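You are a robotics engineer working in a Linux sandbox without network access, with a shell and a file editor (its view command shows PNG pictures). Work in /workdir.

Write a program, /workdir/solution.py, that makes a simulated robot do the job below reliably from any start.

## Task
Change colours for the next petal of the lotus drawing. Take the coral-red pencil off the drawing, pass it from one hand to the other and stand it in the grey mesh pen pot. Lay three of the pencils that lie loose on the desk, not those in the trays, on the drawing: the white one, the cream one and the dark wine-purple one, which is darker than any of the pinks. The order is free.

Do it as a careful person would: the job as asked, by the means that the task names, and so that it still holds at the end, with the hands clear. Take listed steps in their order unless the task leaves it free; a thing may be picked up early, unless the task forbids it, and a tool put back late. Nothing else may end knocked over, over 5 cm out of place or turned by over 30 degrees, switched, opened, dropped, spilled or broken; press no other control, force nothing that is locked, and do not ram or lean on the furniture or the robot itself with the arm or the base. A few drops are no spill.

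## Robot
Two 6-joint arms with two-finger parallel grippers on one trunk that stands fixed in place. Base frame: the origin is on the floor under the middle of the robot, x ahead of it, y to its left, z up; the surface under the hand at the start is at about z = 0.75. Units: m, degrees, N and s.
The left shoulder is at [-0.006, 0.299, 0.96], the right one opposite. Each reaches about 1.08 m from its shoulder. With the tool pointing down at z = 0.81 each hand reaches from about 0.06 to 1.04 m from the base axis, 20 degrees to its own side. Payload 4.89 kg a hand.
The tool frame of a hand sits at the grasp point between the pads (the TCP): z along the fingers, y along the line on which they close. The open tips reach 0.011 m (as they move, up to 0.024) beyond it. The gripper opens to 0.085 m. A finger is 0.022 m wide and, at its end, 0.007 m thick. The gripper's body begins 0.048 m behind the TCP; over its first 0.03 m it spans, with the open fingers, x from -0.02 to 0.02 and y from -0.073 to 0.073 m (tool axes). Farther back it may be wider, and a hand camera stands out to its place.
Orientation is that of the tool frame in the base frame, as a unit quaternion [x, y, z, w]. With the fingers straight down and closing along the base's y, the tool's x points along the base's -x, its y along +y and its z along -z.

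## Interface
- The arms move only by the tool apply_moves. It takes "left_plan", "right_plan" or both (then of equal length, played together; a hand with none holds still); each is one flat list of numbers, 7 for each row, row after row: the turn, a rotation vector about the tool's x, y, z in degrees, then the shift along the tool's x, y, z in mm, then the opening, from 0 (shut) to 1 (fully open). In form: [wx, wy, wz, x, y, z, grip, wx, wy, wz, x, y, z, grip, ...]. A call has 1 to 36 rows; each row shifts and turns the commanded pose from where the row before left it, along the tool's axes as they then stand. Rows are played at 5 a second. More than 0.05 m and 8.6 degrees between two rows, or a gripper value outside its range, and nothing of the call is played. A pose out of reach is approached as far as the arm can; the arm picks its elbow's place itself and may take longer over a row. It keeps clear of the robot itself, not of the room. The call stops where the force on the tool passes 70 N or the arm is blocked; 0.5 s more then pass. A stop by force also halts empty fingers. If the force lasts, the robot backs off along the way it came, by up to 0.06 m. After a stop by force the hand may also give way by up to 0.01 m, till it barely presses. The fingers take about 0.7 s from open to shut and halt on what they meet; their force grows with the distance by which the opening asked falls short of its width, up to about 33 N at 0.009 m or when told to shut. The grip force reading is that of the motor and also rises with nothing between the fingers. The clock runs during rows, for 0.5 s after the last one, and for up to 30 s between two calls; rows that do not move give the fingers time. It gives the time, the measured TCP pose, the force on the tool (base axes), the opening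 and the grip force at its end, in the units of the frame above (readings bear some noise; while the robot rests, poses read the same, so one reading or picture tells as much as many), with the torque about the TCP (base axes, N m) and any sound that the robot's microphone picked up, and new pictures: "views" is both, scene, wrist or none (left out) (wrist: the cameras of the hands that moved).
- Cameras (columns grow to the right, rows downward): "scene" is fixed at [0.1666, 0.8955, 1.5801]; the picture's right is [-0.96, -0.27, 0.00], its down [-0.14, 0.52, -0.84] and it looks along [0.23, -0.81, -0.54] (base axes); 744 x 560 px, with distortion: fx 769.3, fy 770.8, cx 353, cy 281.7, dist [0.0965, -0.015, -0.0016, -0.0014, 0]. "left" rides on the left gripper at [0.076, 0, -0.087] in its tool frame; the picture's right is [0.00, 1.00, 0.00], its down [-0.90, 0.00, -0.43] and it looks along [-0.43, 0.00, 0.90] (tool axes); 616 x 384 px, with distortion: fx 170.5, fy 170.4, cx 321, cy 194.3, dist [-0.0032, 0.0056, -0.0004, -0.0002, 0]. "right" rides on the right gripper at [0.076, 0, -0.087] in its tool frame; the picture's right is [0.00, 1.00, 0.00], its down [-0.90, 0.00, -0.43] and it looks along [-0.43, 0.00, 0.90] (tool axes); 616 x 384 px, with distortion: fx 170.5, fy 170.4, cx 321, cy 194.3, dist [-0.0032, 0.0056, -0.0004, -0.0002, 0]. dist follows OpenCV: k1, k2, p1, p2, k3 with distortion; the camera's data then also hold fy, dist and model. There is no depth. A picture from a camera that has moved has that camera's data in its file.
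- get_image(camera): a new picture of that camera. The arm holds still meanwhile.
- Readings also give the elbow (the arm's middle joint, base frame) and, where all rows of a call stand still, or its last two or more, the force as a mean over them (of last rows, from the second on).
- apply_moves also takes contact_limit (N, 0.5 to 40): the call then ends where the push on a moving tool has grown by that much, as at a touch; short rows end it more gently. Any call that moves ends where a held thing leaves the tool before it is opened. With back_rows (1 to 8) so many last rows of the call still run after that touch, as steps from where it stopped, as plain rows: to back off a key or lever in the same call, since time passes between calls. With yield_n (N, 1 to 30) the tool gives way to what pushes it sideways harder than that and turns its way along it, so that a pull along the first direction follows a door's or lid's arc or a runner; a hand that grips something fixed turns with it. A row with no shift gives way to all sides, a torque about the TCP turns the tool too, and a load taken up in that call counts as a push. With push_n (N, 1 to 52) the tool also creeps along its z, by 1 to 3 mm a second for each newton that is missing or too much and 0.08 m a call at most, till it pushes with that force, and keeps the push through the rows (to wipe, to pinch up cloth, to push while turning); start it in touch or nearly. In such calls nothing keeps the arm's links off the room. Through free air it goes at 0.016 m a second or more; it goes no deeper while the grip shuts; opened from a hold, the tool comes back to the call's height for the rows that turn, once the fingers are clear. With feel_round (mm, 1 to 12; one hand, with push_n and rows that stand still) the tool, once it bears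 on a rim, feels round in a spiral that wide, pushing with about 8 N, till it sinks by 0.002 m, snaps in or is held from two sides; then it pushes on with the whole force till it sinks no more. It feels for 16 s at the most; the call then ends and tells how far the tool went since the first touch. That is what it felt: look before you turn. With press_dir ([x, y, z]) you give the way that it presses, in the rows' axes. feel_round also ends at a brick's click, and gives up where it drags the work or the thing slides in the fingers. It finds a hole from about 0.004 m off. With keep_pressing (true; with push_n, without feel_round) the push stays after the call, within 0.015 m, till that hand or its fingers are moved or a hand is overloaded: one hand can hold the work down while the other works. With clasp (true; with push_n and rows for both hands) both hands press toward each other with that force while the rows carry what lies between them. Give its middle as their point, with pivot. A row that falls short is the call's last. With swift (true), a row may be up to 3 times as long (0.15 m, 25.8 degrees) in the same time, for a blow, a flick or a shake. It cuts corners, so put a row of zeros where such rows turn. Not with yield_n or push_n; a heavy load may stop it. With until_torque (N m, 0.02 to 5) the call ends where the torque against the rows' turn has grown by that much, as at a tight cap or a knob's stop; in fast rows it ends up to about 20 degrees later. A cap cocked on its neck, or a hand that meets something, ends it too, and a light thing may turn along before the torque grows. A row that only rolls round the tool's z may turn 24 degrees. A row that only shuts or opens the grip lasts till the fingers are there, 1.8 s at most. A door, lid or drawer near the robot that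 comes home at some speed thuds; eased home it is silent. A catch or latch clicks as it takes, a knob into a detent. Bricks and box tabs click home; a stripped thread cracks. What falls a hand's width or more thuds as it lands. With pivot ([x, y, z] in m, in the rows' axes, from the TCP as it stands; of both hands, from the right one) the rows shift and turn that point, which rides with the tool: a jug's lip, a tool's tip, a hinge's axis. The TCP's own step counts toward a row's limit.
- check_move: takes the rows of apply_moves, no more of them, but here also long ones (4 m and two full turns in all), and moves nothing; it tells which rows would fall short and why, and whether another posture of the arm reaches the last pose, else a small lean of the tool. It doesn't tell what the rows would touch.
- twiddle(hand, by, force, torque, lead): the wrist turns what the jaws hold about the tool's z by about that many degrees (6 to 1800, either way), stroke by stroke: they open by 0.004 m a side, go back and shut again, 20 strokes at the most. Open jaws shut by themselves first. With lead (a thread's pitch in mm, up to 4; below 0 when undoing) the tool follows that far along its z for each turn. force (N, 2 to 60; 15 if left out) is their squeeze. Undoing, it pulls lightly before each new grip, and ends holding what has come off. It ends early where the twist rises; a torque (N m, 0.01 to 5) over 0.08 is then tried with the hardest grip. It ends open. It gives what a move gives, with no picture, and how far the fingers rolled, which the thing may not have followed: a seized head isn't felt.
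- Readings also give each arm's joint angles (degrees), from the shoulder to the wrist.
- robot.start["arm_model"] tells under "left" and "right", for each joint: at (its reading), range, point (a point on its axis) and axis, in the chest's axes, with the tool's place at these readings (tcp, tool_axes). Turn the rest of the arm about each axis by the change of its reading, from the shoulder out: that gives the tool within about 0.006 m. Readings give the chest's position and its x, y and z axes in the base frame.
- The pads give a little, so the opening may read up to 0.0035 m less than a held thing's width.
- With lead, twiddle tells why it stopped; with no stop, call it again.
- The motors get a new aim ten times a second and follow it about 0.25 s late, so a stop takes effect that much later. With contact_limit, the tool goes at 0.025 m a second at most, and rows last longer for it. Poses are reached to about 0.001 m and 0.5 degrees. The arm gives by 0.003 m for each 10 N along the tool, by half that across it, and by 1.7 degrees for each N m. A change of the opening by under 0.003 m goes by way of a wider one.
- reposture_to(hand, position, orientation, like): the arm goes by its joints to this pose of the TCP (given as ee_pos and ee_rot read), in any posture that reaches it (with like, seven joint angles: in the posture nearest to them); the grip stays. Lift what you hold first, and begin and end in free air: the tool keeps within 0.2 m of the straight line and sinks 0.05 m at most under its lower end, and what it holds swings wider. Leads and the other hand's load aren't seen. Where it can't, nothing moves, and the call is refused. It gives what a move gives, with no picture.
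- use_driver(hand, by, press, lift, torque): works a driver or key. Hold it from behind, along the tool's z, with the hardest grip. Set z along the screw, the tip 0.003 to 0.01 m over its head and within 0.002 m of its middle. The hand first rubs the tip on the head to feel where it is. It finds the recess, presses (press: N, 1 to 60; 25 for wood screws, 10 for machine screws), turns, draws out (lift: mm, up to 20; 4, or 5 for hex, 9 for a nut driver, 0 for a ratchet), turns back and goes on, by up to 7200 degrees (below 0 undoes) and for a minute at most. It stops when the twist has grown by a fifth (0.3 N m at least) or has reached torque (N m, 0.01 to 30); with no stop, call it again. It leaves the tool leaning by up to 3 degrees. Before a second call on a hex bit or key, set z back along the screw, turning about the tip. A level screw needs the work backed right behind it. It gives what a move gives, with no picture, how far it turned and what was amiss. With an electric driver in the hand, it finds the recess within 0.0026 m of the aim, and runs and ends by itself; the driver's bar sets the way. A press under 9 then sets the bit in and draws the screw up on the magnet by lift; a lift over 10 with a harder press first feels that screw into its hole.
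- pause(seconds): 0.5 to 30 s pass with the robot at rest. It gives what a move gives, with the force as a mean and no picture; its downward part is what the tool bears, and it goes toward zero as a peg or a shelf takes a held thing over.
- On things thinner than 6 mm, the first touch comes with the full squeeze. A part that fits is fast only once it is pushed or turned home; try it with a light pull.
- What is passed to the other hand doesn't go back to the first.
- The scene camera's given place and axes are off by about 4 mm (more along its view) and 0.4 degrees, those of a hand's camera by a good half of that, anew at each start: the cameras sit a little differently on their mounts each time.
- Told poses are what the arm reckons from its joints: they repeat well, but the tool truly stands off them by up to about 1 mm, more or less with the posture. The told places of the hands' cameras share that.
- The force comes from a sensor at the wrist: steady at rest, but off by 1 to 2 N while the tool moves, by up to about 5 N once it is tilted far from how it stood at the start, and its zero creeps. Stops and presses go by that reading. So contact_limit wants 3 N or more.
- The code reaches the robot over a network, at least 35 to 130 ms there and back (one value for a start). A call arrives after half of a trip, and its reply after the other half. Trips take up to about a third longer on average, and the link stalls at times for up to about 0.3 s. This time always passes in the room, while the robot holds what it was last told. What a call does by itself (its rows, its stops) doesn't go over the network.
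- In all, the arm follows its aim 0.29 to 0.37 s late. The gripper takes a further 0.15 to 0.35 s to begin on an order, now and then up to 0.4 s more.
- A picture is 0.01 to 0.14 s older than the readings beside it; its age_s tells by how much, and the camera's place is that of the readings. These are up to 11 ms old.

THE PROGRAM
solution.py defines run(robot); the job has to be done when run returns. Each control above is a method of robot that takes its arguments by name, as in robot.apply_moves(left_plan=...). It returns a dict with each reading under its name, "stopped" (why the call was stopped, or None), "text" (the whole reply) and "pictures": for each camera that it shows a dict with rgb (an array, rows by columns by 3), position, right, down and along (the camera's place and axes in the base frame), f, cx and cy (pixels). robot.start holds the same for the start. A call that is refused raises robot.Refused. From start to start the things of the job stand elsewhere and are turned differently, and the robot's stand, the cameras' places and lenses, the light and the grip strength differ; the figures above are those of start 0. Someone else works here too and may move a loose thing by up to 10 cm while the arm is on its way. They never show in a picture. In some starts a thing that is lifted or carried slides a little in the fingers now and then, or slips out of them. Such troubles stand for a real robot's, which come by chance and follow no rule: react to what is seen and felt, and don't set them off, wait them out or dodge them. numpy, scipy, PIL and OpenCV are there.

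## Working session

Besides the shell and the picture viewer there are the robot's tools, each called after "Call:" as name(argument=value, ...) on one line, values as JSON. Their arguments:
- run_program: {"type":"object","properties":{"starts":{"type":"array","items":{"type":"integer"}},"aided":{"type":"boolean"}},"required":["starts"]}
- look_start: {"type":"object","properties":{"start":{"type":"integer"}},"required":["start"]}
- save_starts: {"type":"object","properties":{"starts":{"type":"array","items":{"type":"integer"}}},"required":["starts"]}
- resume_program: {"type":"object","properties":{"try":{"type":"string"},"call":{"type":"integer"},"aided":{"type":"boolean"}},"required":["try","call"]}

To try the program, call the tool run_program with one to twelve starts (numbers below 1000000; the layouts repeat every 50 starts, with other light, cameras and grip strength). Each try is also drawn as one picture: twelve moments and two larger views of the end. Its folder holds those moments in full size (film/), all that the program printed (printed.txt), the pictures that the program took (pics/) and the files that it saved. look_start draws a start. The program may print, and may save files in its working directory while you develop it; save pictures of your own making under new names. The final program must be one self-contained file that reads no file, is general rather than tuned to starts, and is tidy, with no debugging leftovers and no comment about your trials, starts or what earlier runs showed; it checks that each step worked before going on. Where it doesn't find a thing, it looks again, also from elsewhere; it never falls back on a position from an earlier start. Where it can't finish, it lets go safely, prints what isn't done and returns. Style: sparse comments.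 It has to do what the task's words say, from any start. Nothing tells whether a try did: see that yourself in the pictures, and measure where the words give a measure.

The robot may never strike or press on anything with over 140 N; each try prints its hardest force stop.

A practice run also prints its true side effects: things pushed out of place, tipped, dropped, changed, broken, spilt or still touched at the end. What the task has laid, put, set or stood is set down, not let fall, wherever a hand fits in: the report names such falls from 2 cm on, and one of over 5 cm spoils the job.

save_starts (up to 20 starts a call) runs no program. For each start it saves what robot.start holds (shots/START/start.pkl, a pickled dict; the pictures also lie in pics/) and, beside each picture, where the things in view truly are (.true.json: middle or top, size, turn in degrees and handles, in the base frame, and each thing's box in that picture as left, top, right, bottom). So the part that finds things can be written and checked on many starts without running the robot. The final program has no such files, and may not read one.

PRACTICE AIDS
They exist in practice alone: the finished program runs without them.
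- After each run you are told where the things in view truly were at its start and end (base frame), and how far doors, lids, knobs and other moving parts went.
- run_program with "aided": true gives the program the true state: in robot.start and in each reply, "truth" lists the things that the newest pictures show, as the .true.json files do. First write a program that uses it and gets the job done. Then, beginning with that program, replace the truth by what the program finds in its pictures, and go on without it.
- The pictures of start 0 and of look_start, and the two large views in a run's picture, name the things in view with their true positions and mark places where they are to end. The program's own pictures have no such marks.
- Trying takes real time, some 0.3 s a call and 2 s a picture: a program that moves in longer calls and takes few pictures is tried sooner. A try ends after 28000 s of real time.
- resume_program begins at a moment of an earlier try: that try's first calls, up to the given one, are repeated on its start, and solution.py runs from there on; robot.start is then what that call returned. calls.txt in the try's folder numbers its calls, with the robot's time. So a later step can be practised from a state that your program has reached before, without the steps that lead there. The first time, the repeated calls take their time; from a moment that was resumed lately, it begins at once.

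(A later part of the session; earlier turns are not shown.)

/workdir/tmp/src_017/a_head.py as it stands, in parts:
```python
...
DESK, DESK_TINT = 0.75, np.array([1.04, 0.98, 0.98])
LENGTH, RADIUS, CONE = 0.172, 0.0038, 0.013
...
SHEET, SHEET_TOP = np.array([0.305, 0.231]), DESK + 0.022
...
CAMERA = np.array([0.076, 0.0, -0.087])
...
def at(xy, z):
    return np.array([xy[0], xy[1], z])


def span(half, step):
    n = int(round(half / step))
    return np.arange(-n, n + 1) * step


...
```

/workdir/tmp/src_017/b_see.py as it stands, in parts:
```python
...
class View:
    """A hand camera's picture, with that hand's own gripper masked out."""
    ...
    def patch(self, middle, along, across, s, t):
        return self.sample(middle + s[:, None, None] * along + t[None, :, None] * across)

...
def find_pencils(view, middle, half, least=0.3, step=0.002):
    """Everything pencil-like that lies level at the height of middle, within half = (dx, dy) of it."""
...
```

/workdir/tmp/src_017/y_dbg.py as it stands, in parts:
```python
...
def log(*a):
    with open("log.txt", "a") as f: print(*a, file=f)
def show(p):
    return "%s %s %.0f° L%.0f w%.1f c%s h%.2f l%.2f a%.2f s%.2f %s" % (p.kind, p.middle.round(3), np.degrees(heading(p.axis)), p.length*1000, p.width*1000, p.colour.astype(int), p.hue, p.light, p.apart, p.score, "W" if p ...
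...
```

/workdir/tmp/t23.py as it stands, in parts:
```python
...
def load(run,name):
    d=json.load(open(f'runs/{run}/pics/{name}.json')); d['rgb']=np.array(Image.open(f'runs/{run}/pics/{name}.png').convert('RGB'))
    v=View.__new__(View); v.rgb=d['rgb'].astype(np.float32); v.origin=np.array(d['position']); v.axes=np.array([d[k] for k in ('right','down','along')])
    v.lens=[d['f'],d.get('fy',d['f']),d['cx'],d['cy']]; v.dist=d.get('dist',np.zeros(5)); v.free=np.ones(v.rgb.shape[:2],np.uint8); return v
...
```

```bash
cd /workdir && cat tmp/t23.py; sed -n 66,92p runs/019_start45/log.txt | cut -c1-160; grep -n "" runs/019_start45/calls.txt | sed -n 75,110p | cut -c1-120; ls runs/019_start45/pics | head -80 | tr '\n' ' '
```

```text
import sys,json
exec(open('solution.py').read())
from PIL import Image, ImageDraw
def load(run,name):
    d=json.load(open(f'runs/{run}/pics/{name}.json')); d['rgb']=np.array(Image.open(f'runs/{run}/pics/{name}.png').convert('RGB'))
    v=View.__new__(View); v.rgb=d['rgb'].astype(np.float32); v.origin=np.array(d['position']); v.axes=np.array([d[k] for k in ('right','down','along')])
    v.lens=[d['f'],d.get('fy',d['f']),d['cx'],d['cy']]; v.dist=d.get('dist',np.zeros(5)); v.free=np.ones(v.rgb.shape[:2],np.uint8); return v
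if __name__=='__main__':
    run=sys.argv[1]; cx,cy=map(float,sys.argv[2:4]); ims=[]
    for n in sys.argv[4:]:
        v=load(run,n); rgb,seen=v.patch(np.array([cx,cy,0.754]),-X,-Y,span(0.13,0.001),span(0.2,0.001))
        im=Image.fromarray(np.uint8(np.clip(rgb*1.2,0,255)*seen[...,None])); ImageDraw.Draw(im).text((3,3),n); ims.append(im)
    W,H=ims[0].size; out=Image.new('RGB',(W*3,H*((len(ims)+2)//3)))
    for i,im in enumerate(ims): out.paste(im,(W*(i%3),H*(i//3)))
    out.save('tmp/a.png')
  near wine [ 0.406 -0.049  0.754] -101° L174 w6.5 c[178  58 101] h0.36 l2.40 a1.00 s0.78 W False
PIC 17 right 105.9 0.0222 [ 0.4907 -0.2597  0.8149]
aim pale [ 0.492 -0.26   0.754] -87° L171 w7.0 c[229 223 220] h-0.53 l4.17 a1.00 s0.92 W [ 0.4909 -0.259   0.7744] 0.022
stop 109.7 stopped in row 12 (right hand): the force on the tool changed by as much as was asked; the commanded pose now lies on the row's li 0.085 0.0222
touch [ 0.0009  0.     -0.0004]
INJECT 120.6 [-0.0468 -0.011   0.8157] 17
TROUBLE 122.4 the pencil slipped out of the right hand
PIC 18 right 126.9 0.085 [ 0.8317 -0.1395  0.9804]
pot [0.238 0.056 0.756] 0.0
  near red [ 0.882 -0.326  0.754] 4° L202 w10.0 c[148  29  32] h0.02 l3.85 a0.55 s0.76 W False
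PIC 19 right 129.8 0.085 [0.6146 0.0172 0.8872]
pot [0.44  0.254 0.756] 0.15
  near pale [ 0.572 -0.019  0.754] 107° L166 w5.5 c[186 169 141] h-1.76 l4.23 a1.00 s0.92 W True
  near red [ 0.655 -0.12   0.754] 89° L168 w6.5 c[179  39  60] h0.15 l4.09 a0.97 s0.87 W False
PIC 20 right 132.8 0.0215 [ 0.5715 -0.0181  0.8142]
aim pale [ 0.573 -0.021  0.754] 107° L164 w7.0 c[242 233 201] h-3.27 l4.10 a1.00 s0.91 W [ 0.5716 -0.0185  0.7744] 0.022
stop 136.5 stopped in row 11 (right hand): the force on the tool changed by as much as was asked; the commanded pose now lies on the row's li 0.085 0.0215
touch [-0.0005 -0.0001 -0.0006]
PIC 21 right 148.8 0.0074 [ 0.8656 -0.1282  0.8162]
over [ 0.8655 -0.1282  0.7964] Sheet(middle=array([ 0.895, -0.123,  0.772]), axis=array([0.9877, 0.1564, 0.    ]), score=0.6089762637306138)
stop 151.2 stopped in row 8 (right hand): the force on the tool changed by as much as was asked; the commanded pose now lies on the row's lin 0.085 0.0074
down 0.008000000000000007 0.0074
stop 153.0 stopped in row 6 (right hand): the force on the tool changed by as much as was asked; the commanded pose now lies on the row's lin 0.085 0.0074
down 0.0050000000000000044 0.0074
PIC 22 right 157.9 0.0215 [ 0.865  -0.1288  0.858 ]
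laid 0 pale [ 0.853 -0.126  0.776] -168° L108 w15.5 c[174 166 119] h-5.51 l5.15 a0.00 s0.61 W
PIC 23 right 159.8 0.085 [ 0.8569 -0.1358  1.0626]
75:75 126.9 s apply_moves
76:76 126.9 s get_image
77:77 129.8 s apply_moves
78:78 129.8 s get_image
79:79 132.8 s apply_moves
80:80 132.8 s get_image
81:81 133.7 s apply_moves
82:82 136.5 s apply_moves
83:83 137.4 s apply_moves
84:84 139.1 s apply_moves
85:85 140.3 s apply_moves
86:86 144.2 s apply_moves
87:87 147.1 s apply_moves
88:88 148.8 s apply_moves
89:89 148.9 s get_image
90:90 151.2 s apply_moves
91:91 153.0 s apply_moves
92:92 153.9 s apply_moves
93:93 155.7 s apply_moves
94:94 157.0 s apply_moves
95:95 157.9 s apply_moves
96:96 157.9 s get_image
97:97 159.8 s apply_moves
98:98 159.9 s get_image
99:99 163.2 s apply_moves
100:100 163.2 s get_image
101:101 166.1 s apply_moves
102:102 166.1 s get_image
103:103 168.3 s apply_moves
104:104 168.4 s get_image
105:105 171.2 s apply_moves
106:106 174.5 s apply_moves
107:107 174.6 s get_image
108:108 177.1 s apply_moves
109:109 177.1 s get_image
110:110 181.6 s apply_moves
000_left.json 000_left.png 000_right.json 000_right.png 000_scene.json 000_scene.png 003_left.json 003_left.png 007_right.json 007_right.png 010_right.json 010_right.png 012_right.json 012_right.png 014_right.json 014_right.png 017_right.json 017_right.png 020_right.json 020_right.png 032_right.json 032_right.png 034_right.json 034_right.png 037_right.json 037_right.png 050_right.json 050_right.png 051_left.json 051_left.png 061_left.json 061_left.png 071_left.json 071_left.png 074_left.json 074_left.png 078_right.json 078_right.png 080_right.json 080_right.png 096_right.json 096_right.png 098_right.json 098_right.png 101_right.json 101_right.png 112_right.json 112_right.png 120_right.json 120_right.png 122_right.json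 122_right.png 124_right.json 124_right.png 127_right.json 127_right.png 129_right.json 129_right.png 132_left.json 132_left.png 135_left.json 135_left.png 138_right.json 138_right.png 141_right.json 141_right.png 143_right.json 143_right.png 145_right.json 145_right.png 149_left.json 149_left.png 151_left.json 151_left.png 155_right.json 155_right.png 157_right.json 157_right.png 165_right.json 165_right.png 
```

```bash
cd /workdir && cat src/c_arm.py src/y_dbg.py; sed -n 280,290p src/d_job.py
```

```text
# ---------------------------------------------------------------- arms

class Arm:
    """Closed-form kinematics of one arm in its elbow-up posture."""
    UPPER, FORE, OFFSET, LINK, HAND = 0.425, 0.392, 0.134, 0.1, 0.242

    def __init__(self, side, start):
        model = start["arm_model"][side]
        self.mirror = np.array([1.0, -1.0 if side == "left" else 1.0, 1.0])
        self.base = np.add(start["chest position"], model["point"][0])
        self.limits = np.radians(np.delete(model["range"], 2, 0))

    def solve(self, p, R):
        """Joint angles, the wrist's pitch, and the places of elbow and wrist joints."""
        x, z = self.mirror * R[:, 0], self.mirror * R[:, 2]
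        w = self.mirror * (p - self.base) - self.HAND * z
        pan = heading(w) - np.arcsin(min(1.0, self.OFFSET / np.hypot(w[0], w[1])))
        out, side = level(pan), level(pan + np.pi / 2)
        link = unit(np.cross(z, side))
        w1 = w - self.LINK * link - self.OFFSET * side
        bend = (w1 @ w1 - self.UPPER ** 2 - self.FORE ** 2) / (2 * self.UPPER * self.FORE)
        elbow = np.arccos(np.clip(bend, -1, 1))
        lift = np.arctan2(w1 @ out, w1[2]) - np.arctan2(
            self.FORE * np.sin(elbow), self.UPPER + self.FORE * np.cos(elbow))
        pitch = np.arctan2(-link[2], link @ out)
        roll = np.arctan2(np.cross(-link, x) @ z, -link @ x)
        q = np.array([pan, lift, elbow, lift + elbow - pitch, np.arccos(z @ side), roll])
        middle = self.UPPER * (np.sin(lift) * out + np.cos(lift) * UP)
        joints = np.array([middle, w1, w1 + self.OFFSET * side, w])
        return q, pitch, self.base + self.mirror * joints

    def slack(self, p, R):
        """Degrees left to the nearest joint limit or awkward posture."""
        q, _, joints = self.solve(p, R)
        if np.linalg.norm((joints[3] - self.base)[:2]) < self.OFFSET + 0.09:
            return -1.0
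        room = min((q - self.limits[:, 0]).min(), (self.limits[:, 1] - q).min(),
                   min(q[4], np.pi - q[4]) - np.radians(15))
        return np.degrees(room)

    def drawn_in(self, p, R):
        """This pose, brought as much nearer to the shoulder as it needs to leave the elbow bent."""
        for _ in range(30):
            if self.solve(p, R)[0][2] < np.radians(10):
                p = p - 0.005 * unit(at(p - self.base, 0))
        return p, R

    def blend(self, a, b, shares):
        """Orientations between two poses, turning the way the joints allow."""
        ends = []
        for p, R in (a, b):
            q, pitch, _ = self.solve(p, R)
            ends.append(np.array([q[0], pitch, q[4], q[5]]))
        for share in shares:
            pan, pitch, yaw, roll = ends[0] + share * (ends[1] - ends[0])
            side = level(pan + np.pi / 2)
            link = np.cos(pitch) * level(pan) - np.sin(pitch) * UP
            z = np.cos(yaw) * side + np.sin(yaw) * np.cross(side, link)
            x = -np.cos(roll) * link - np.sin(roll) * np.cross(z, link)
            yield axes(self.mirror * x, self.mirror * z)

    def path(self, poses, step=0.04, turn=8.0):
        """Poses in steps that fit one row each, along straight legs."""
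        out = [poses[0]]
        for a, b in zip(poses, poses[1:]):
            probe = Rotation.from_matrix(list(self.blend(a, b, np.linspace(0, 1, 9))))
            swing = 8 * np.degrees((probe[:-1].inv() * probe[1:]).magnitude().max())
            n = max(1, int(np.ceil(max(np.linalg.norm(b[0] - a[0]) / step, swing / turn))))
            shares = np.arange(1, n + 1) / n
            out += [(a[0] + s * (b[0] - a[0]), R) for s, R in zip(shares, self.blend(a, b, shares))]
        return out


class Hand:
    """One arm's moves. Each raises Trouble if it is stopped unasked or a held pencil is gone."""

    def __init__(self, job, side):
        self.job, self.side = job, side
        self.arm = Arm(side, job.state)
        self.opening = FULL
        self.held = None       # blunt end and point of the held pencil, in the tool frame
        self.rest = (np.array([0.42, -0.55, 1.1]) * self.arm.mirror, downward(0))

    @property
    def pose(self):
        state = self.job.state
        return (np.array(state[self.side + "_ee_pos"]),
                Rotation.from_quat(state[self.side + "_ee_rot"]).as_matrix())

    @property
    def width(self):
        return self.job.state[self.side + "_grip_width"]

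    @property
    def holding(self):
        return self.held is not None

    @property
    def crosswise(self):
        return abs(self.held[1, 0] - self.held[0, 0]) > 0.8 * LENGTH

    def spheres(self, p, R, load=True):
        """Centres and radii of balls that cover the wrist, the gripper, its camera and its load."""
        half = self.opening / 2
        balls = [(0, 0, -0.09, 0.042), (0, 0, -0.14, 0.045), (0, 0, -0.19, 0.05), (0, 0, -0.25, 0.06),
                 (0.08, 0, -0.1, 0.03), (0.05, 0, -0.125, 0.03), (-0.045, 0, -0.1, 0.028)]
        for side in (1, -1):
            balls += [(0, side * (half + 0.004), TIPS - 0.012, 0.012), (0, side * (half + 0.01), -0.015, 0.018),
                      (0, side * (0.7 * half + 0.026), -0.05, 0.022), (0, side * 0.048, -0.085, 0.026)]
        if load and self.holding:
            balls += [(*point, RADIUS) for point in np.linspace(*self.held, 12)]
        balls, wrist = np.array(balls), self.arm.solve(p, R)[2][1:]
        return np.vstack([p + balls[:, :3] @ R.T, wrist]), np.append(balls[:, 3], [0.07, 0.065, 0.06])

    def lowest(self, p, R, load=True):
        centres, radii = self.spheres(p, R, load)
        return (centres[:, 2] - radii).min()

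    def play(self, rows, **options):
        """Plays rows; tells whether they ended at a touch that was asked for."""
        for first in range(0, len(rows), 36):
            plan = [float(v) for row in rows[first:first + 36] for v in row]
            self.job.note(self.job.robot.apply_moves(**{self.side + "_plan": plan}, **options))
            if self.job.state["stopped"]:
                if "contact_limit" in options:
                    return True
                raise Trouble(f"the {self.side} arm was stopped")
        return False

    def go(self, *poses, step=0.04):
        path = self.arm.path([self.pose, *poses], step)
        self.play([[*Rotation.from_matrix(A.T @ B).as_rotvec(degrees=True), *(A.T @ (b - a) * 1000),
                    self.opening / FULL] for (a, A), (b, B) in zip(path, path[1:])])
        if np.linalg.norm(self.pose[0] - poses[-1][0]) > 0.01:
            raise Trouble(f"the {self.side} arm fell short")

    def shift(self, by, step=0.02, **options):
        n = max(1, int(np.ceil(np.linalg.norm(by) / step)))
        return self.play([[0, 0, 0, *(self.pose[1].T @ by * 1000 / n), self.opening / FULL]] * n, **options)

    def feel(self, by, step=0.002, limit=3):
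        return self.shift(by, step, contact_limit=limit)

    def grip(self, width, rows=1):
        """Moves the fingers to this width, spread over so many rows."""
        steps = np.linspace(min(self.width, FULL), width, rows + 1)[1:]
        self.opening = width
        self.play([[0] * 6 + [max(0.0, w / FULL)] for w in (*steps, width, width)])

    def pinch(self):
        """Shuts the fingers; tells whether just one pencil is between them."""
        self.grip(0)
        return 0.005 < self.width < 0.0095

    def release(self, width=NARROW, rows=1):
        self.held = None
        self.grip(width, rows)

    def look(self):
        return View(self.job.robot.get_image(camera=self.side)["pictures"][self.side], self.pose, self.width)

    def measure_held(self):
        """Corrects where the held red pencil is by the end that the own camera sees; gives that view."""
        view, (p, R) = self.look(), self.pose
        start, way = (PINCH + 0.015 * X, X) if self.crosswise else ((TIPS + 0.01) * UP, UP)
        reach = red_reach(view, p + R @ start, R @ way, R @ Y)
        if reach is None:
            return view
        end = start + reach * way
        if self.crosswise:
            self.held = self.held + (end[0] + CONE * (self.held[1, 0] > 0) - self.held[:, 0].max()) * X
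        else:
            # Held by its point, it can swing; its length then tells where on the line of sight the end is.
            sight = CAMERA + np.outer(np.arange(0.12, 0.3, 0.0005), unit(end - CAMERA))
            butt = sight[np.argmin(np.abs(np.linalg.norm(sight, axis=1) - np.linalg.norm(self.held[0])))]
            self.held = np.array([butt, butt - LENGTH * unit(butt)])
        return view



np.set_printoptions(precision=4, suppress=True, linewidth=200)
def log(*a):
    with open("log.txt", "a") as f: print(*a, file=f)
def show(p):
    return "%s %s %.0f° L%.0f w%.1f c%s h%.2f l%.2f a%.2f s%.2f %s" % (p.kind, p.middle.round(3), np.degrees(heading(p.axis)), p.length*1000, p.width*1000, p.colour.astype(int), p.hue, p.light, p.apart, p.score, "W" if p.whole else "part")
_look = Hand.look
def look(self):
    self.job.npic = getattr(self.job, "npic", 0) + 1
    log("PIC", self.job.npic, self.side, self.job.state["clock"], self.width, self.pose[0])
    return _look(self)
Hand.look = look
            self.missed.append(p)
            raise Trouble("the fingers did not close on one pencil")
        hand.held = PINCH + np.outer((pencil.points() - p) @ R[:, 0], X)
        self.loose = [other for other in self.loose if not other.same(pencil, 0.02)]
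        hand.shift(UP * max(0.01, CARRY - hand.lowest(*hand.pose)), step=0.015)
        self.lost_at = None

    def plan_place(self, hand):
        """The pose that lays the held pencil well inside the drawing and apart from the others."""
        along, across = self.sheet.axis, np.cross(UP, self.sheet.axis)
        options = []
```

```bash
cd /workdir && cat > tmp/t27.py <<'EOF'
import sys,json
sys.argv=sys.argv
exec(open('tmp/t23.py').read().split("if __name__")[0])
def sheetviews(items,out='tmp/a.png'):
    ims=[]
    for run,n,cx,cy in items:
        v=load(run,n); rgb,seen=v.patch(np.array([cx,cy,0.776]),-X,-Y,span(0.17,0.0008),span(0.15,0.0008))
        im=Image.fromarray(np.uint8(np.clip(rgb,0,255)*seen[...,None])); ImageDraw.Draw(im).text((3,3),run+' '+n,fill=(0,255,0)); ims.append(im)
    W,H=ims[0].size; o=Image.new('RGB',(W*3,H*((len(ims)+2)//3)))
    for i,im in enumerate(ims): o.paste(im,(W*(i%3),H*(i//3)))
    o.save(out)
if __name__=='__main__':
    run=sys.argv[1]; cx,cy=map(float,sys.argv[2:4])
    sheetviews([(run,n,cx,cy) for n in sys.argv[4:]])
EOF
python3 tmp/t27.py 019_start45 0.896 -0.122 007_right 071_left 074_left 078_right 096_right 098_right; ls runs/019_start42/pics | grep png | tr '\n' ' '; grep -n "get_image" runs/019_start45/calls.txt | head -24 | tr '\n' ' '
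```

```text
000_left.png 000_right.png 000_scene.png 003_left.png 006_left.png 010_right.png 012_right.png 015_right.png 017_right.png 020_right.png 022_right.png 036_right.png 038_right.png 041_right.png 054_right.png 055_left.png 065_left.png 075_left.png 077_left.png 081_right.png 084_right.png 100_right.png 102_right.png 105_right.png 116_right.png 124_right.png 126_right.png 128_right.png 130_right.png 133_right.png 136_left.png 139_left.png 142_right.png 145_right.png 147_right.png 149_right.png 153_left.png 155_left.png 158_right.png 161_right.png 163_right.png 165_right.png 168_left.png 171_left.png 174_right.png 176_right.png 190_right.png 192_right.png 194_right.png 202_right.png 208_right.png 210_right.png 212_right.png 214_right.png 217_right.png 219_right.png 221_right.png 223_right.png 226_left.png 228_left.png 232_right.png 234_right.png 236_right.png 239_right.png 242_left.png 244_left.png 247_right.png 250_right.png 252_right.png 254_right.png 257_left.png 259_left.png 263_right.png 265_right.png 267_right.png 3:3 4.4 s get_image 6:6 11.2 s get_image 8:8 14.6 s get_image 10:10 17.3 s get_image 12:12 19.6 s get_image 14:14 23.4 s get_image 16:16 26.3 s get_image 26:26 40.4 s get_image 28:28 42.0 s get_image 30:30 44.5 s get_image 40:40 62.8 s get_image 41:41 62.9 s get_image 49:49 80.0 s get_image 56:56 95.2 s get_image 58:58 97.3 s get_image 61:61 102.6 s get_image 63:63 105.9 s get_image 76:76 126.9 s get_image 78:78 129.8 s get_image 80:80 132.8 s get_image 89:89 148.9 s get_image 96:96 157.9 s get_image 98:98 159.9 s get_image 100:100 163.2 s get_image 
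```

View /workdir/tmp/a.png

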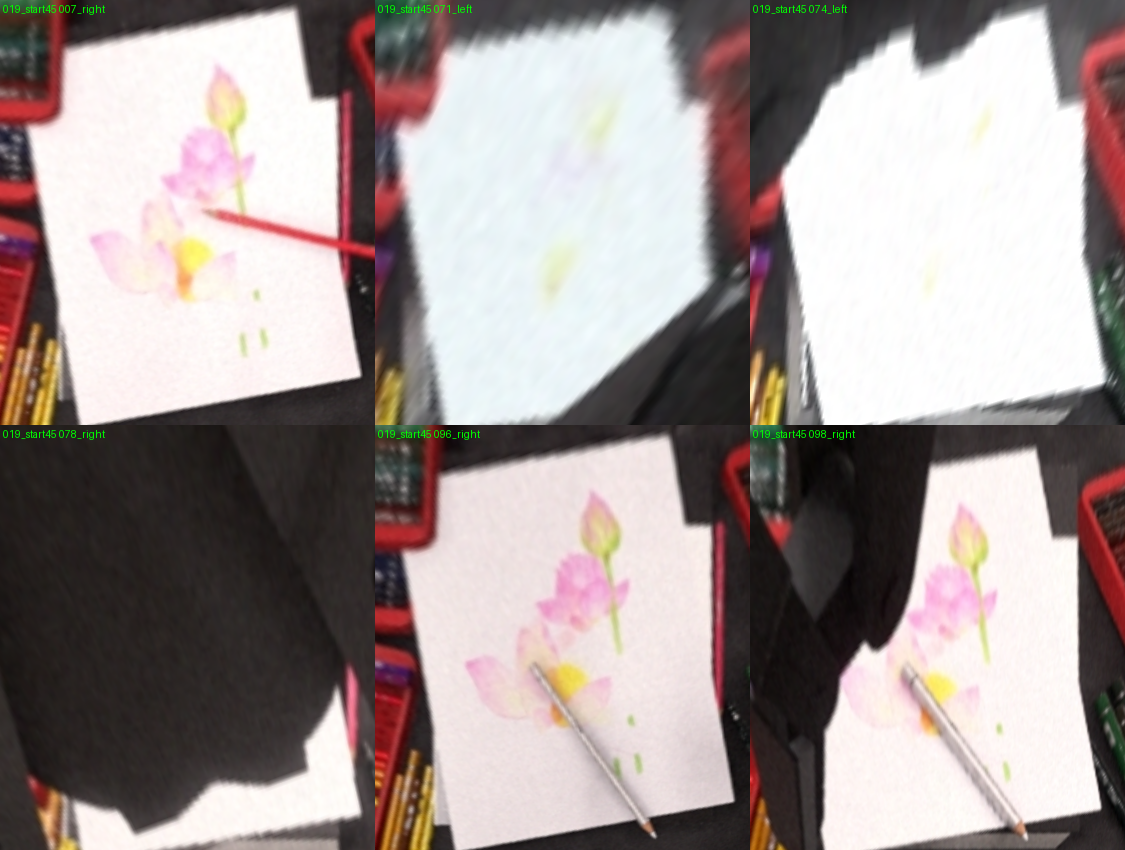

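```bash
cd /workdir && cat tmp/t26.py | head -50; cat > tmp/t28.py <<'EOF'
import sys,json
exec(open('tmp/t23.py').read().split("if __name__")[0])
def full(run,name):
    d=json.load(open(f'runs/{run}/pics/{name}.json')); d['rgb']=np.array(Image.open(f'runs/{run}/pics/{name}.png').convert('RGB'))
    A=np.array([d[k] for k in ('right','down','along')])
    C=np.array([[0,1,0],[-0.9,0,-0.43],[-0.43,0,0.9]]); C/=np.linalg.norm(C,axis=1,keepdims=True)
    R=A.T@C; p=np.array(d['position'])-R@CAMERA
    return View(d,(p,R),0.085)
if __name__=='__main__':
  for run,name,c in (('019_start45','096_right',(0.85,-0.13)),('019_start42','100_right',(0.86,-0.18))):
    v=full(run,name); print(run,name,v.desk,v.origin)
    for z in (DESK+RADIUS,SHEET_TOP+RADIUS):
        print('z',z)
        for p in find_pencils(v,at(c,z),(0.12,0.08),least=0.15): print('  ',show(p))
EOF
python3 tmp/t28.py
```

```text
import sys,glob,re
exec(open('tmp/t24.py').read().split("if __name__=='__main__':\n    ims")[0])
def full(run,n):
    v=load(run,n); R=np.column_stack([-(0.9*v.axes[1]+0.43*v.axes[2]),v.axes[0],0.9*v.axes[2]-0.43*v.axes[1]])
    v.mask_gripper((v.origin-R@CAMERA,R),FULL/2); v.desk=v.balance(); return v
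if sys.argv[1]=='false':
    from multiprocessing import Pool
    def f(run):
        try: job,vs=mapped(run)
        except Exception as e: return run,repr(e)
        return run,[show(p) for p in job.loose if job.fits(p,'pale') and (p.whole or p.length>0.15) and (p.length==LENGTH or job.sheet.margin(p.middle)>-0.03)]
    for r,o in Pool(6).map(f,[d.split('/')[-1] for b in ('012','013','017') for d in glob.glob(f'runs/{b}_*')]):
        if o: print(r,o)
else:
  for run,pics in (('018_start40',(19,20)),('018_start45',(34,36,37,41))):
    job,_=mapped(run); names=sorted(f.split('/')[-1][:-4] for f in glob.glob(f'runs/{run}/pics/*.png'))[3:]
    for k in pics:
        v=full(run,names[k-1])
        print(run,k,[show(p) for p in job.pencils(v,job.sheet.middle+[-0.15,-0.08,0],(0.24,0.24)) if job.fits(p,'pale')])
019_start45 096_right 38.54915237426758 [ 0.7441 -0.1702  1.0505]
z 0.7538
   pale [ 0.938 -0.162  0.754] -171° L89 w6.0 c[207 200 164] h-4.87 l5.39 a0.00 s0.75 W
   pale [ 0.799 -0.158  0.754] 39° L143 w6.0 c[175 171 168] h-0.67 l4.56 a0.05 s0.45 W
   pale [ 0.745 -0.191  0.754] 45° L105 w6.0 c[161 136 125] h-0.46 l4.19 a0.58 s0.32 part
   other [ 0.927 -0.129  0.754] 171° L192 w14.0 c[232 194 203] h0.24 l6.03 a0.00 s0.32 part
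   pale [ 0.822 -0.177  0.754] -180° L150 w7.5 c[227 225 221] h-1.79 l5.91 a0.00 s0.27 W
z 0.7758
   pale [ 0.924 -0.162  0.776] -172° L82 w5.5 c[207 200 165] h-4.85 l5.39 a0.00 s0.75 W
   pale [ 0.784 -0.164  0.776] -146° L117 w8.0 c[187 183 178] h-1.64 l4.85 a0.16 s0.39 W
   other [ 0.91  -0.131  0.776] 172° L171 w12.5 c[231 192 196] h0.10 l6.01 a0.00 s0.33 W
   other [ 0.927 -0.167  0.776] 150° L54 w12.5 c[228 195 206] h0.32 l5.93 a0.00 s0.41 W
019_start42 100_right 43.224609375 [ 0.7574 -0.206   1.0509]
z 0.7538
   pale [ 0.894 -0.18   0.754] -169° L150 w5.0 c[205 195 191] h-0.36 l4.75 a0.00 s0.58 W
   pale [ 0.939 -0.214  0.754] -172° L90 w6.0 c[222 225 173] h-52.11 l5.22 a0.00 s0.77 W
   other [ 0.881 -0.172  0.754] 172° L96 w10.5 c[248 231 105] h-7.52 l5.75 a0.00 s0.55 W
   pale [ 0.91  -0.153  0.754] 159° L152 w8.5 c[251 224 226] h0.08 l5.83 a0.00 s0.25 W
   other [ 0.867 -0.172  0.754] 160° L60 w13.0 c[251 229  97] h-5.96 l5.82 a0.00 s0.48 W
z 0.7758
   pale [ 0.884 -0.181  0.776] -169° L138 w5.5 c[207 198 194] h-0.45 l4.81 a0.00 s0.56 W
   pale [ 0.926 -0.214  0.776] -172° L82 w5.5 c[225 224 175] h-48.98 l5.22 a0.00 s0.77 W
   pale [ 0.913 -0.181  0.776] 171° L172 w6.0 c[250 216 201] h-0.43 l5.80 a0.00 s0.48 W
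   other [ 0.945 -0.187  0.776] 133° L88 w13.5 c[250 198 230] h0.61 l5.81 a0.00 s0.47 W
   other [ 0.93  -0.17   0.776] 160° L182 w10.5 c[250 211 224] h0.35 l5.81 a0.00 s0.27 W
```

```bash
cd /workdir && cat > tmp/t29.py <<'EOF'
import sys,json,copy
exec(open('tmp/t28.py').read().split("if __name__=='__main__':\n  for")[0])
def shade(v,k):
    g=copy.copy(v); g.rgb=np.repeat(v.rgb.max(2,keepdims=True),3,2); g.desk=v.desk/k; return g
if __name__=='__main__':
  for run,name,c in (('019_start45','096_right',(0.85,-0.13)),('019_start45','098_right',(0.85,-0.13)),('019_start42','100_right',(0.86,-0.18)),('019_start45','007_right',(0.85,-0.13))):
    v=full(run,name); print(run,name,v.desk,v.origin)
    for k in (1,2,4):
        print('k',k)
        for p in find_pencils(shade(v,k),at(c,SHEET_TOP+RADIUS),(0.2,0.14)):
            if abs(p.middle[1]-c[1])<0.1 and abs(p.middle[0]-c[0]-0.04)<0.15: print('  ',show(p))
EOF
python3 tmp/t29.py; echo; echo raised reds; cat runs/0*/log.txt | grep -E "(near|map) red .* 0.776\]" | sed -E 's/.*(L[0-9]+) (w[0-9.]+) .* (h-?[0-9.]+) (l[0-9.]+) (a[0-9.]+) (s[0-9.]+) (W|part).*/\1 \2 \3 \4 \6 \7/' | awk '{L=substr($1,2)+0; h=substr($3,2)+0; l=substr($4,2)+0; if (h>0.03&&h<0.11&&l>3.3&&$6=="W"&&L<156) print}' | sort | uniq -c | head -60
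```

```text
019_start45 096_right 38.54915237426758 [ 0.7441 -0.1702  1.0505]
k 1
   pale [ 0.831 -0.131  0.776] -143° L112 w6.5 c[181 181 181] h0.00 l4.72 a0.00 s0.62 W
   pale [ 0.932 -0.161  0.776] -171° L98 w5.5 c[213 213 213] h0.00 l5.54 a0.00 s0.57 W
k 2
   pale [ 0.831 -0.131  0.776] -143° L112 w6.0 c[183 183 183] h0.00 l9.53 a0.00 s0.76 W
   pale [ 0.932 -0.161  0.776] -171° L98 w5.5 c[213 213 213] h0.00 l11.09 a0.00 s0.71 W
   other [ 0.741 -0.158  0.776] -81° L210 w14.0 c[33 33 33] h0.00 l1.75 a0.16 s0.45 part
k 4
   pale [ 0.831 -0.131  0.776] -143° L112 w6.0 c[183 183 183] h0.00 l19.06 a0.00 s0.86 W
   pale [ 0.932 -0.161  0.776] -171° L98 w5.5 c[213 213 213] h0.00 l22.17 a0.00 s0.82 W
   pale [ 0.741 -0.158  0.776] -80° L210 w14.0 c[33 33 33] h0.00 l3.52 a0.00 s0.57 part
   pale [ 0.803 -0.03   0.776] -172° L206 w14.0 c[235 235 235] h0.00 l24.46 a0.00 s0.29 part
   pale [ 0.974 -0.051  0.776] -95° L218 w9.0 c[230 230 230] h0.00 l23.89 a0.00 s0.52 W
   pale [ 0.969 -0.16   0.776] -27° L198 w6.5 c[234 234 234] h0.00 l24.31 a0.00 s0.45 part
019_start45 098_right 43.81608200073242 [ 0.5537 -0.0287  0.9748]
k 1
   pale [ 0.808 -0.135  0.776] -145° L146 w8.0 c[185 185 185] h0.00 l4.24 a0.00 s0.78 part
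k 2
   pale [ 0.808 -0.135  0.776] -145° L146 w8.0 c[185 185 185] h0.00 l8.49 a0.00 s0.87 part
   pale [ 0.928 -0.155  0.776] -170° L102 w5.5 c[230 230 230] h0.00 l10.53 a0.00 s0.62 W
k 4
   pale [ 0.808 -0.135  0.776] -145° L146 w8.0 c[185 185 185] h0.00 l16.98 a0.00 s0.93 part
   pale [ 0.928 -0.155  0.776] -170° L102 w5.5 c[230 230 230] h0.00 l21.06 a0.00 s0.74 W
019_start42 100_right 43.224609375 [ 0.7574 -0.206   1.0509]
k 1
   pale [ 0.855 -0.188  0.776] -168° L169 w5.5 c[206 206 206] h0.00 l4.77 a0.00 s0.69 W
   pale [ 0.955 -0.208  0.776] -171° L128 w3.5 c[242 242 242] h0.00 l5.62 a0.00 s0.46 W
k 2
   pale [ 0.855 -0.188  0.776] -168° L169 w5.5 c[206 206 206] h0.00 l9.55 a0.00 s0.81 W
   pale [ 0.955 -0.208  0.776] -171° L128 w3.5 c[242 242 242] h0.00 l11.23 a0.00 s0.59 W
k 4
   pale [ 0.877 -0.183  0.776] -168° L124 w5.5 c[211 211 211] h0.00 l19.62 a0.00 s0.87 W
   pale [ 0.955 -0.208  0.776] -171° L129 w3.5 c[242 242 242] h0.00 l22.46 a0.00 s0.71 W
   pale [ 1.044 -0.111  0.776] -81° L256 w12.5 c[42 42 42] h0.00 l3.90 a0.01 s0.64 part
   pale [ 0.952 -0.188  0.776] -9° L140 w7.0 c[250 250 250] h0.00 l23.15 a0.00 s0.44 W
019_start45 007_right 45.47688674926758 [ 0.7539 -0.1643  1.1327]
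k 1
   pale [ 0.877 -0.217  0.776] -103° L171 w7.5 c[211 211 211] h0.00 l4.66 a0.29 s0.73 W
k 2
   pale [ 0.877 -0.217  0.776] -103° L171 w7.5 c[211 211 211] h0.00 l9.32 a0.23 s0.83 W
   other [ 0.74  -0.161  0.776] -81° L207 w14.0 c[42 42 42] h0.00 l1.87 a0.06 s0.38 part
   pale [ 0.957 -0.157  0.776] -170° L122 w4.5 c[242 242 242] h0.00 l10.68 a0.00 s0.47 W
k 4
   pale [ 0.877 -0.217  0.776] -103° L171 w7.5 c[211 211 211] h0.00 l18.65 a0.04 s0.89 W
   pale [ 0.74  -0.161  0.776] -81° L207 w14.0 c[42 42 42] h0.00 l3.74 a0.00 s0.52 part
   pale [ 0.958 -0.156  0.776] -170° L123 w5.0 c[242 242 242] h0.00 l21.37 a0.00 s0.59 W

raised reds
      1 L126 w8.5 h0.08 l4.44 s0.88 W
      1 L141 w8.0 h0.09 l3.39 s0.82 W
      1 L146 w8.0 h0.08 l4.48 s0.87 W
      1 L147 w8.0 h0.07 l3.76 s0.84 W
      1 L150 w7.0 h0.07 l5.71 s0.77 W
      1 L150 w7.5 h0.05 l4.87 s0.76 W
      1 L152 w9.0 h0.05 l4.45 s0.89 W
      1 L153 w7.5 h0.07 l4.51 s0.75 W
      1 L153 w8.0 h0.05 l4.81 s0.88 W
      1 L153 w8.0 h0.06 l5.08 s0.87 W
      1 L154 w7.5 h0.07 l5.82 s0.88 W
      1 L154 w8.0 h0.05 l4.91 s0.87 W
      1 L62 w9.0 h0.07 l4.90 s0.76 W
```

```bash
cd /workdir && python3 - <<'EOF'
import glob,re
false=[];true=[]
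for f in sorted(glob.glob('runs/0*/log.txt')):
    started=False
    for l in open(f):
        if l.startswith('aim pale') or l.startswith('aim wine'): started=True
        m=re.search(r'(near|map) (\w+) \[.* 0.776\] .*L(\d+) w([\d.]+) c(\[.*\]) h(\S+) l(\S+) a(\S+) s(\S+) (W|part)',l)
        if m and not started and m.group(2) in('pale','wine'): false.append((int(m.group(3)),m.group(2),m.group(4),m.group(5),m.group(8),m.group(9),m.group(10),f))
for x in sorted(false,reverse=True)[:25]: print(x)
print(len(false), 'part:',[x for x in false if x[6]=='part'][:10])
EOF
```

```text
(93, 'pale', '5.5', '[192 185 148]', '0.00', '0.78', 'W', 'runs/018_start16/log.txt')
(84, 'pale', '6.0', '[218 207 176]', '0.00', '0.75', 'W', 'runs/019_start40/log.txt')
(82, 'pale', '5.5', '[199 191 150]', '0.00', '0.82', 'W', 'runs/018_start16/log.txt')
(82, 'pale', '5.0', '[185 176 141]', '0.00', '0.82', 'W', 'runs/011_start16/log.txt')
(82, 'pale', '5.0', '[178 175 133]', '0.00', '0.83', 'W', 'runs/019_start42/log.txt')
(82, 'pale', '4.5', '[176 173 132]', '0.00', '0.82', 'W', 'runs/011_start16/log.txt')
6 part: []
```

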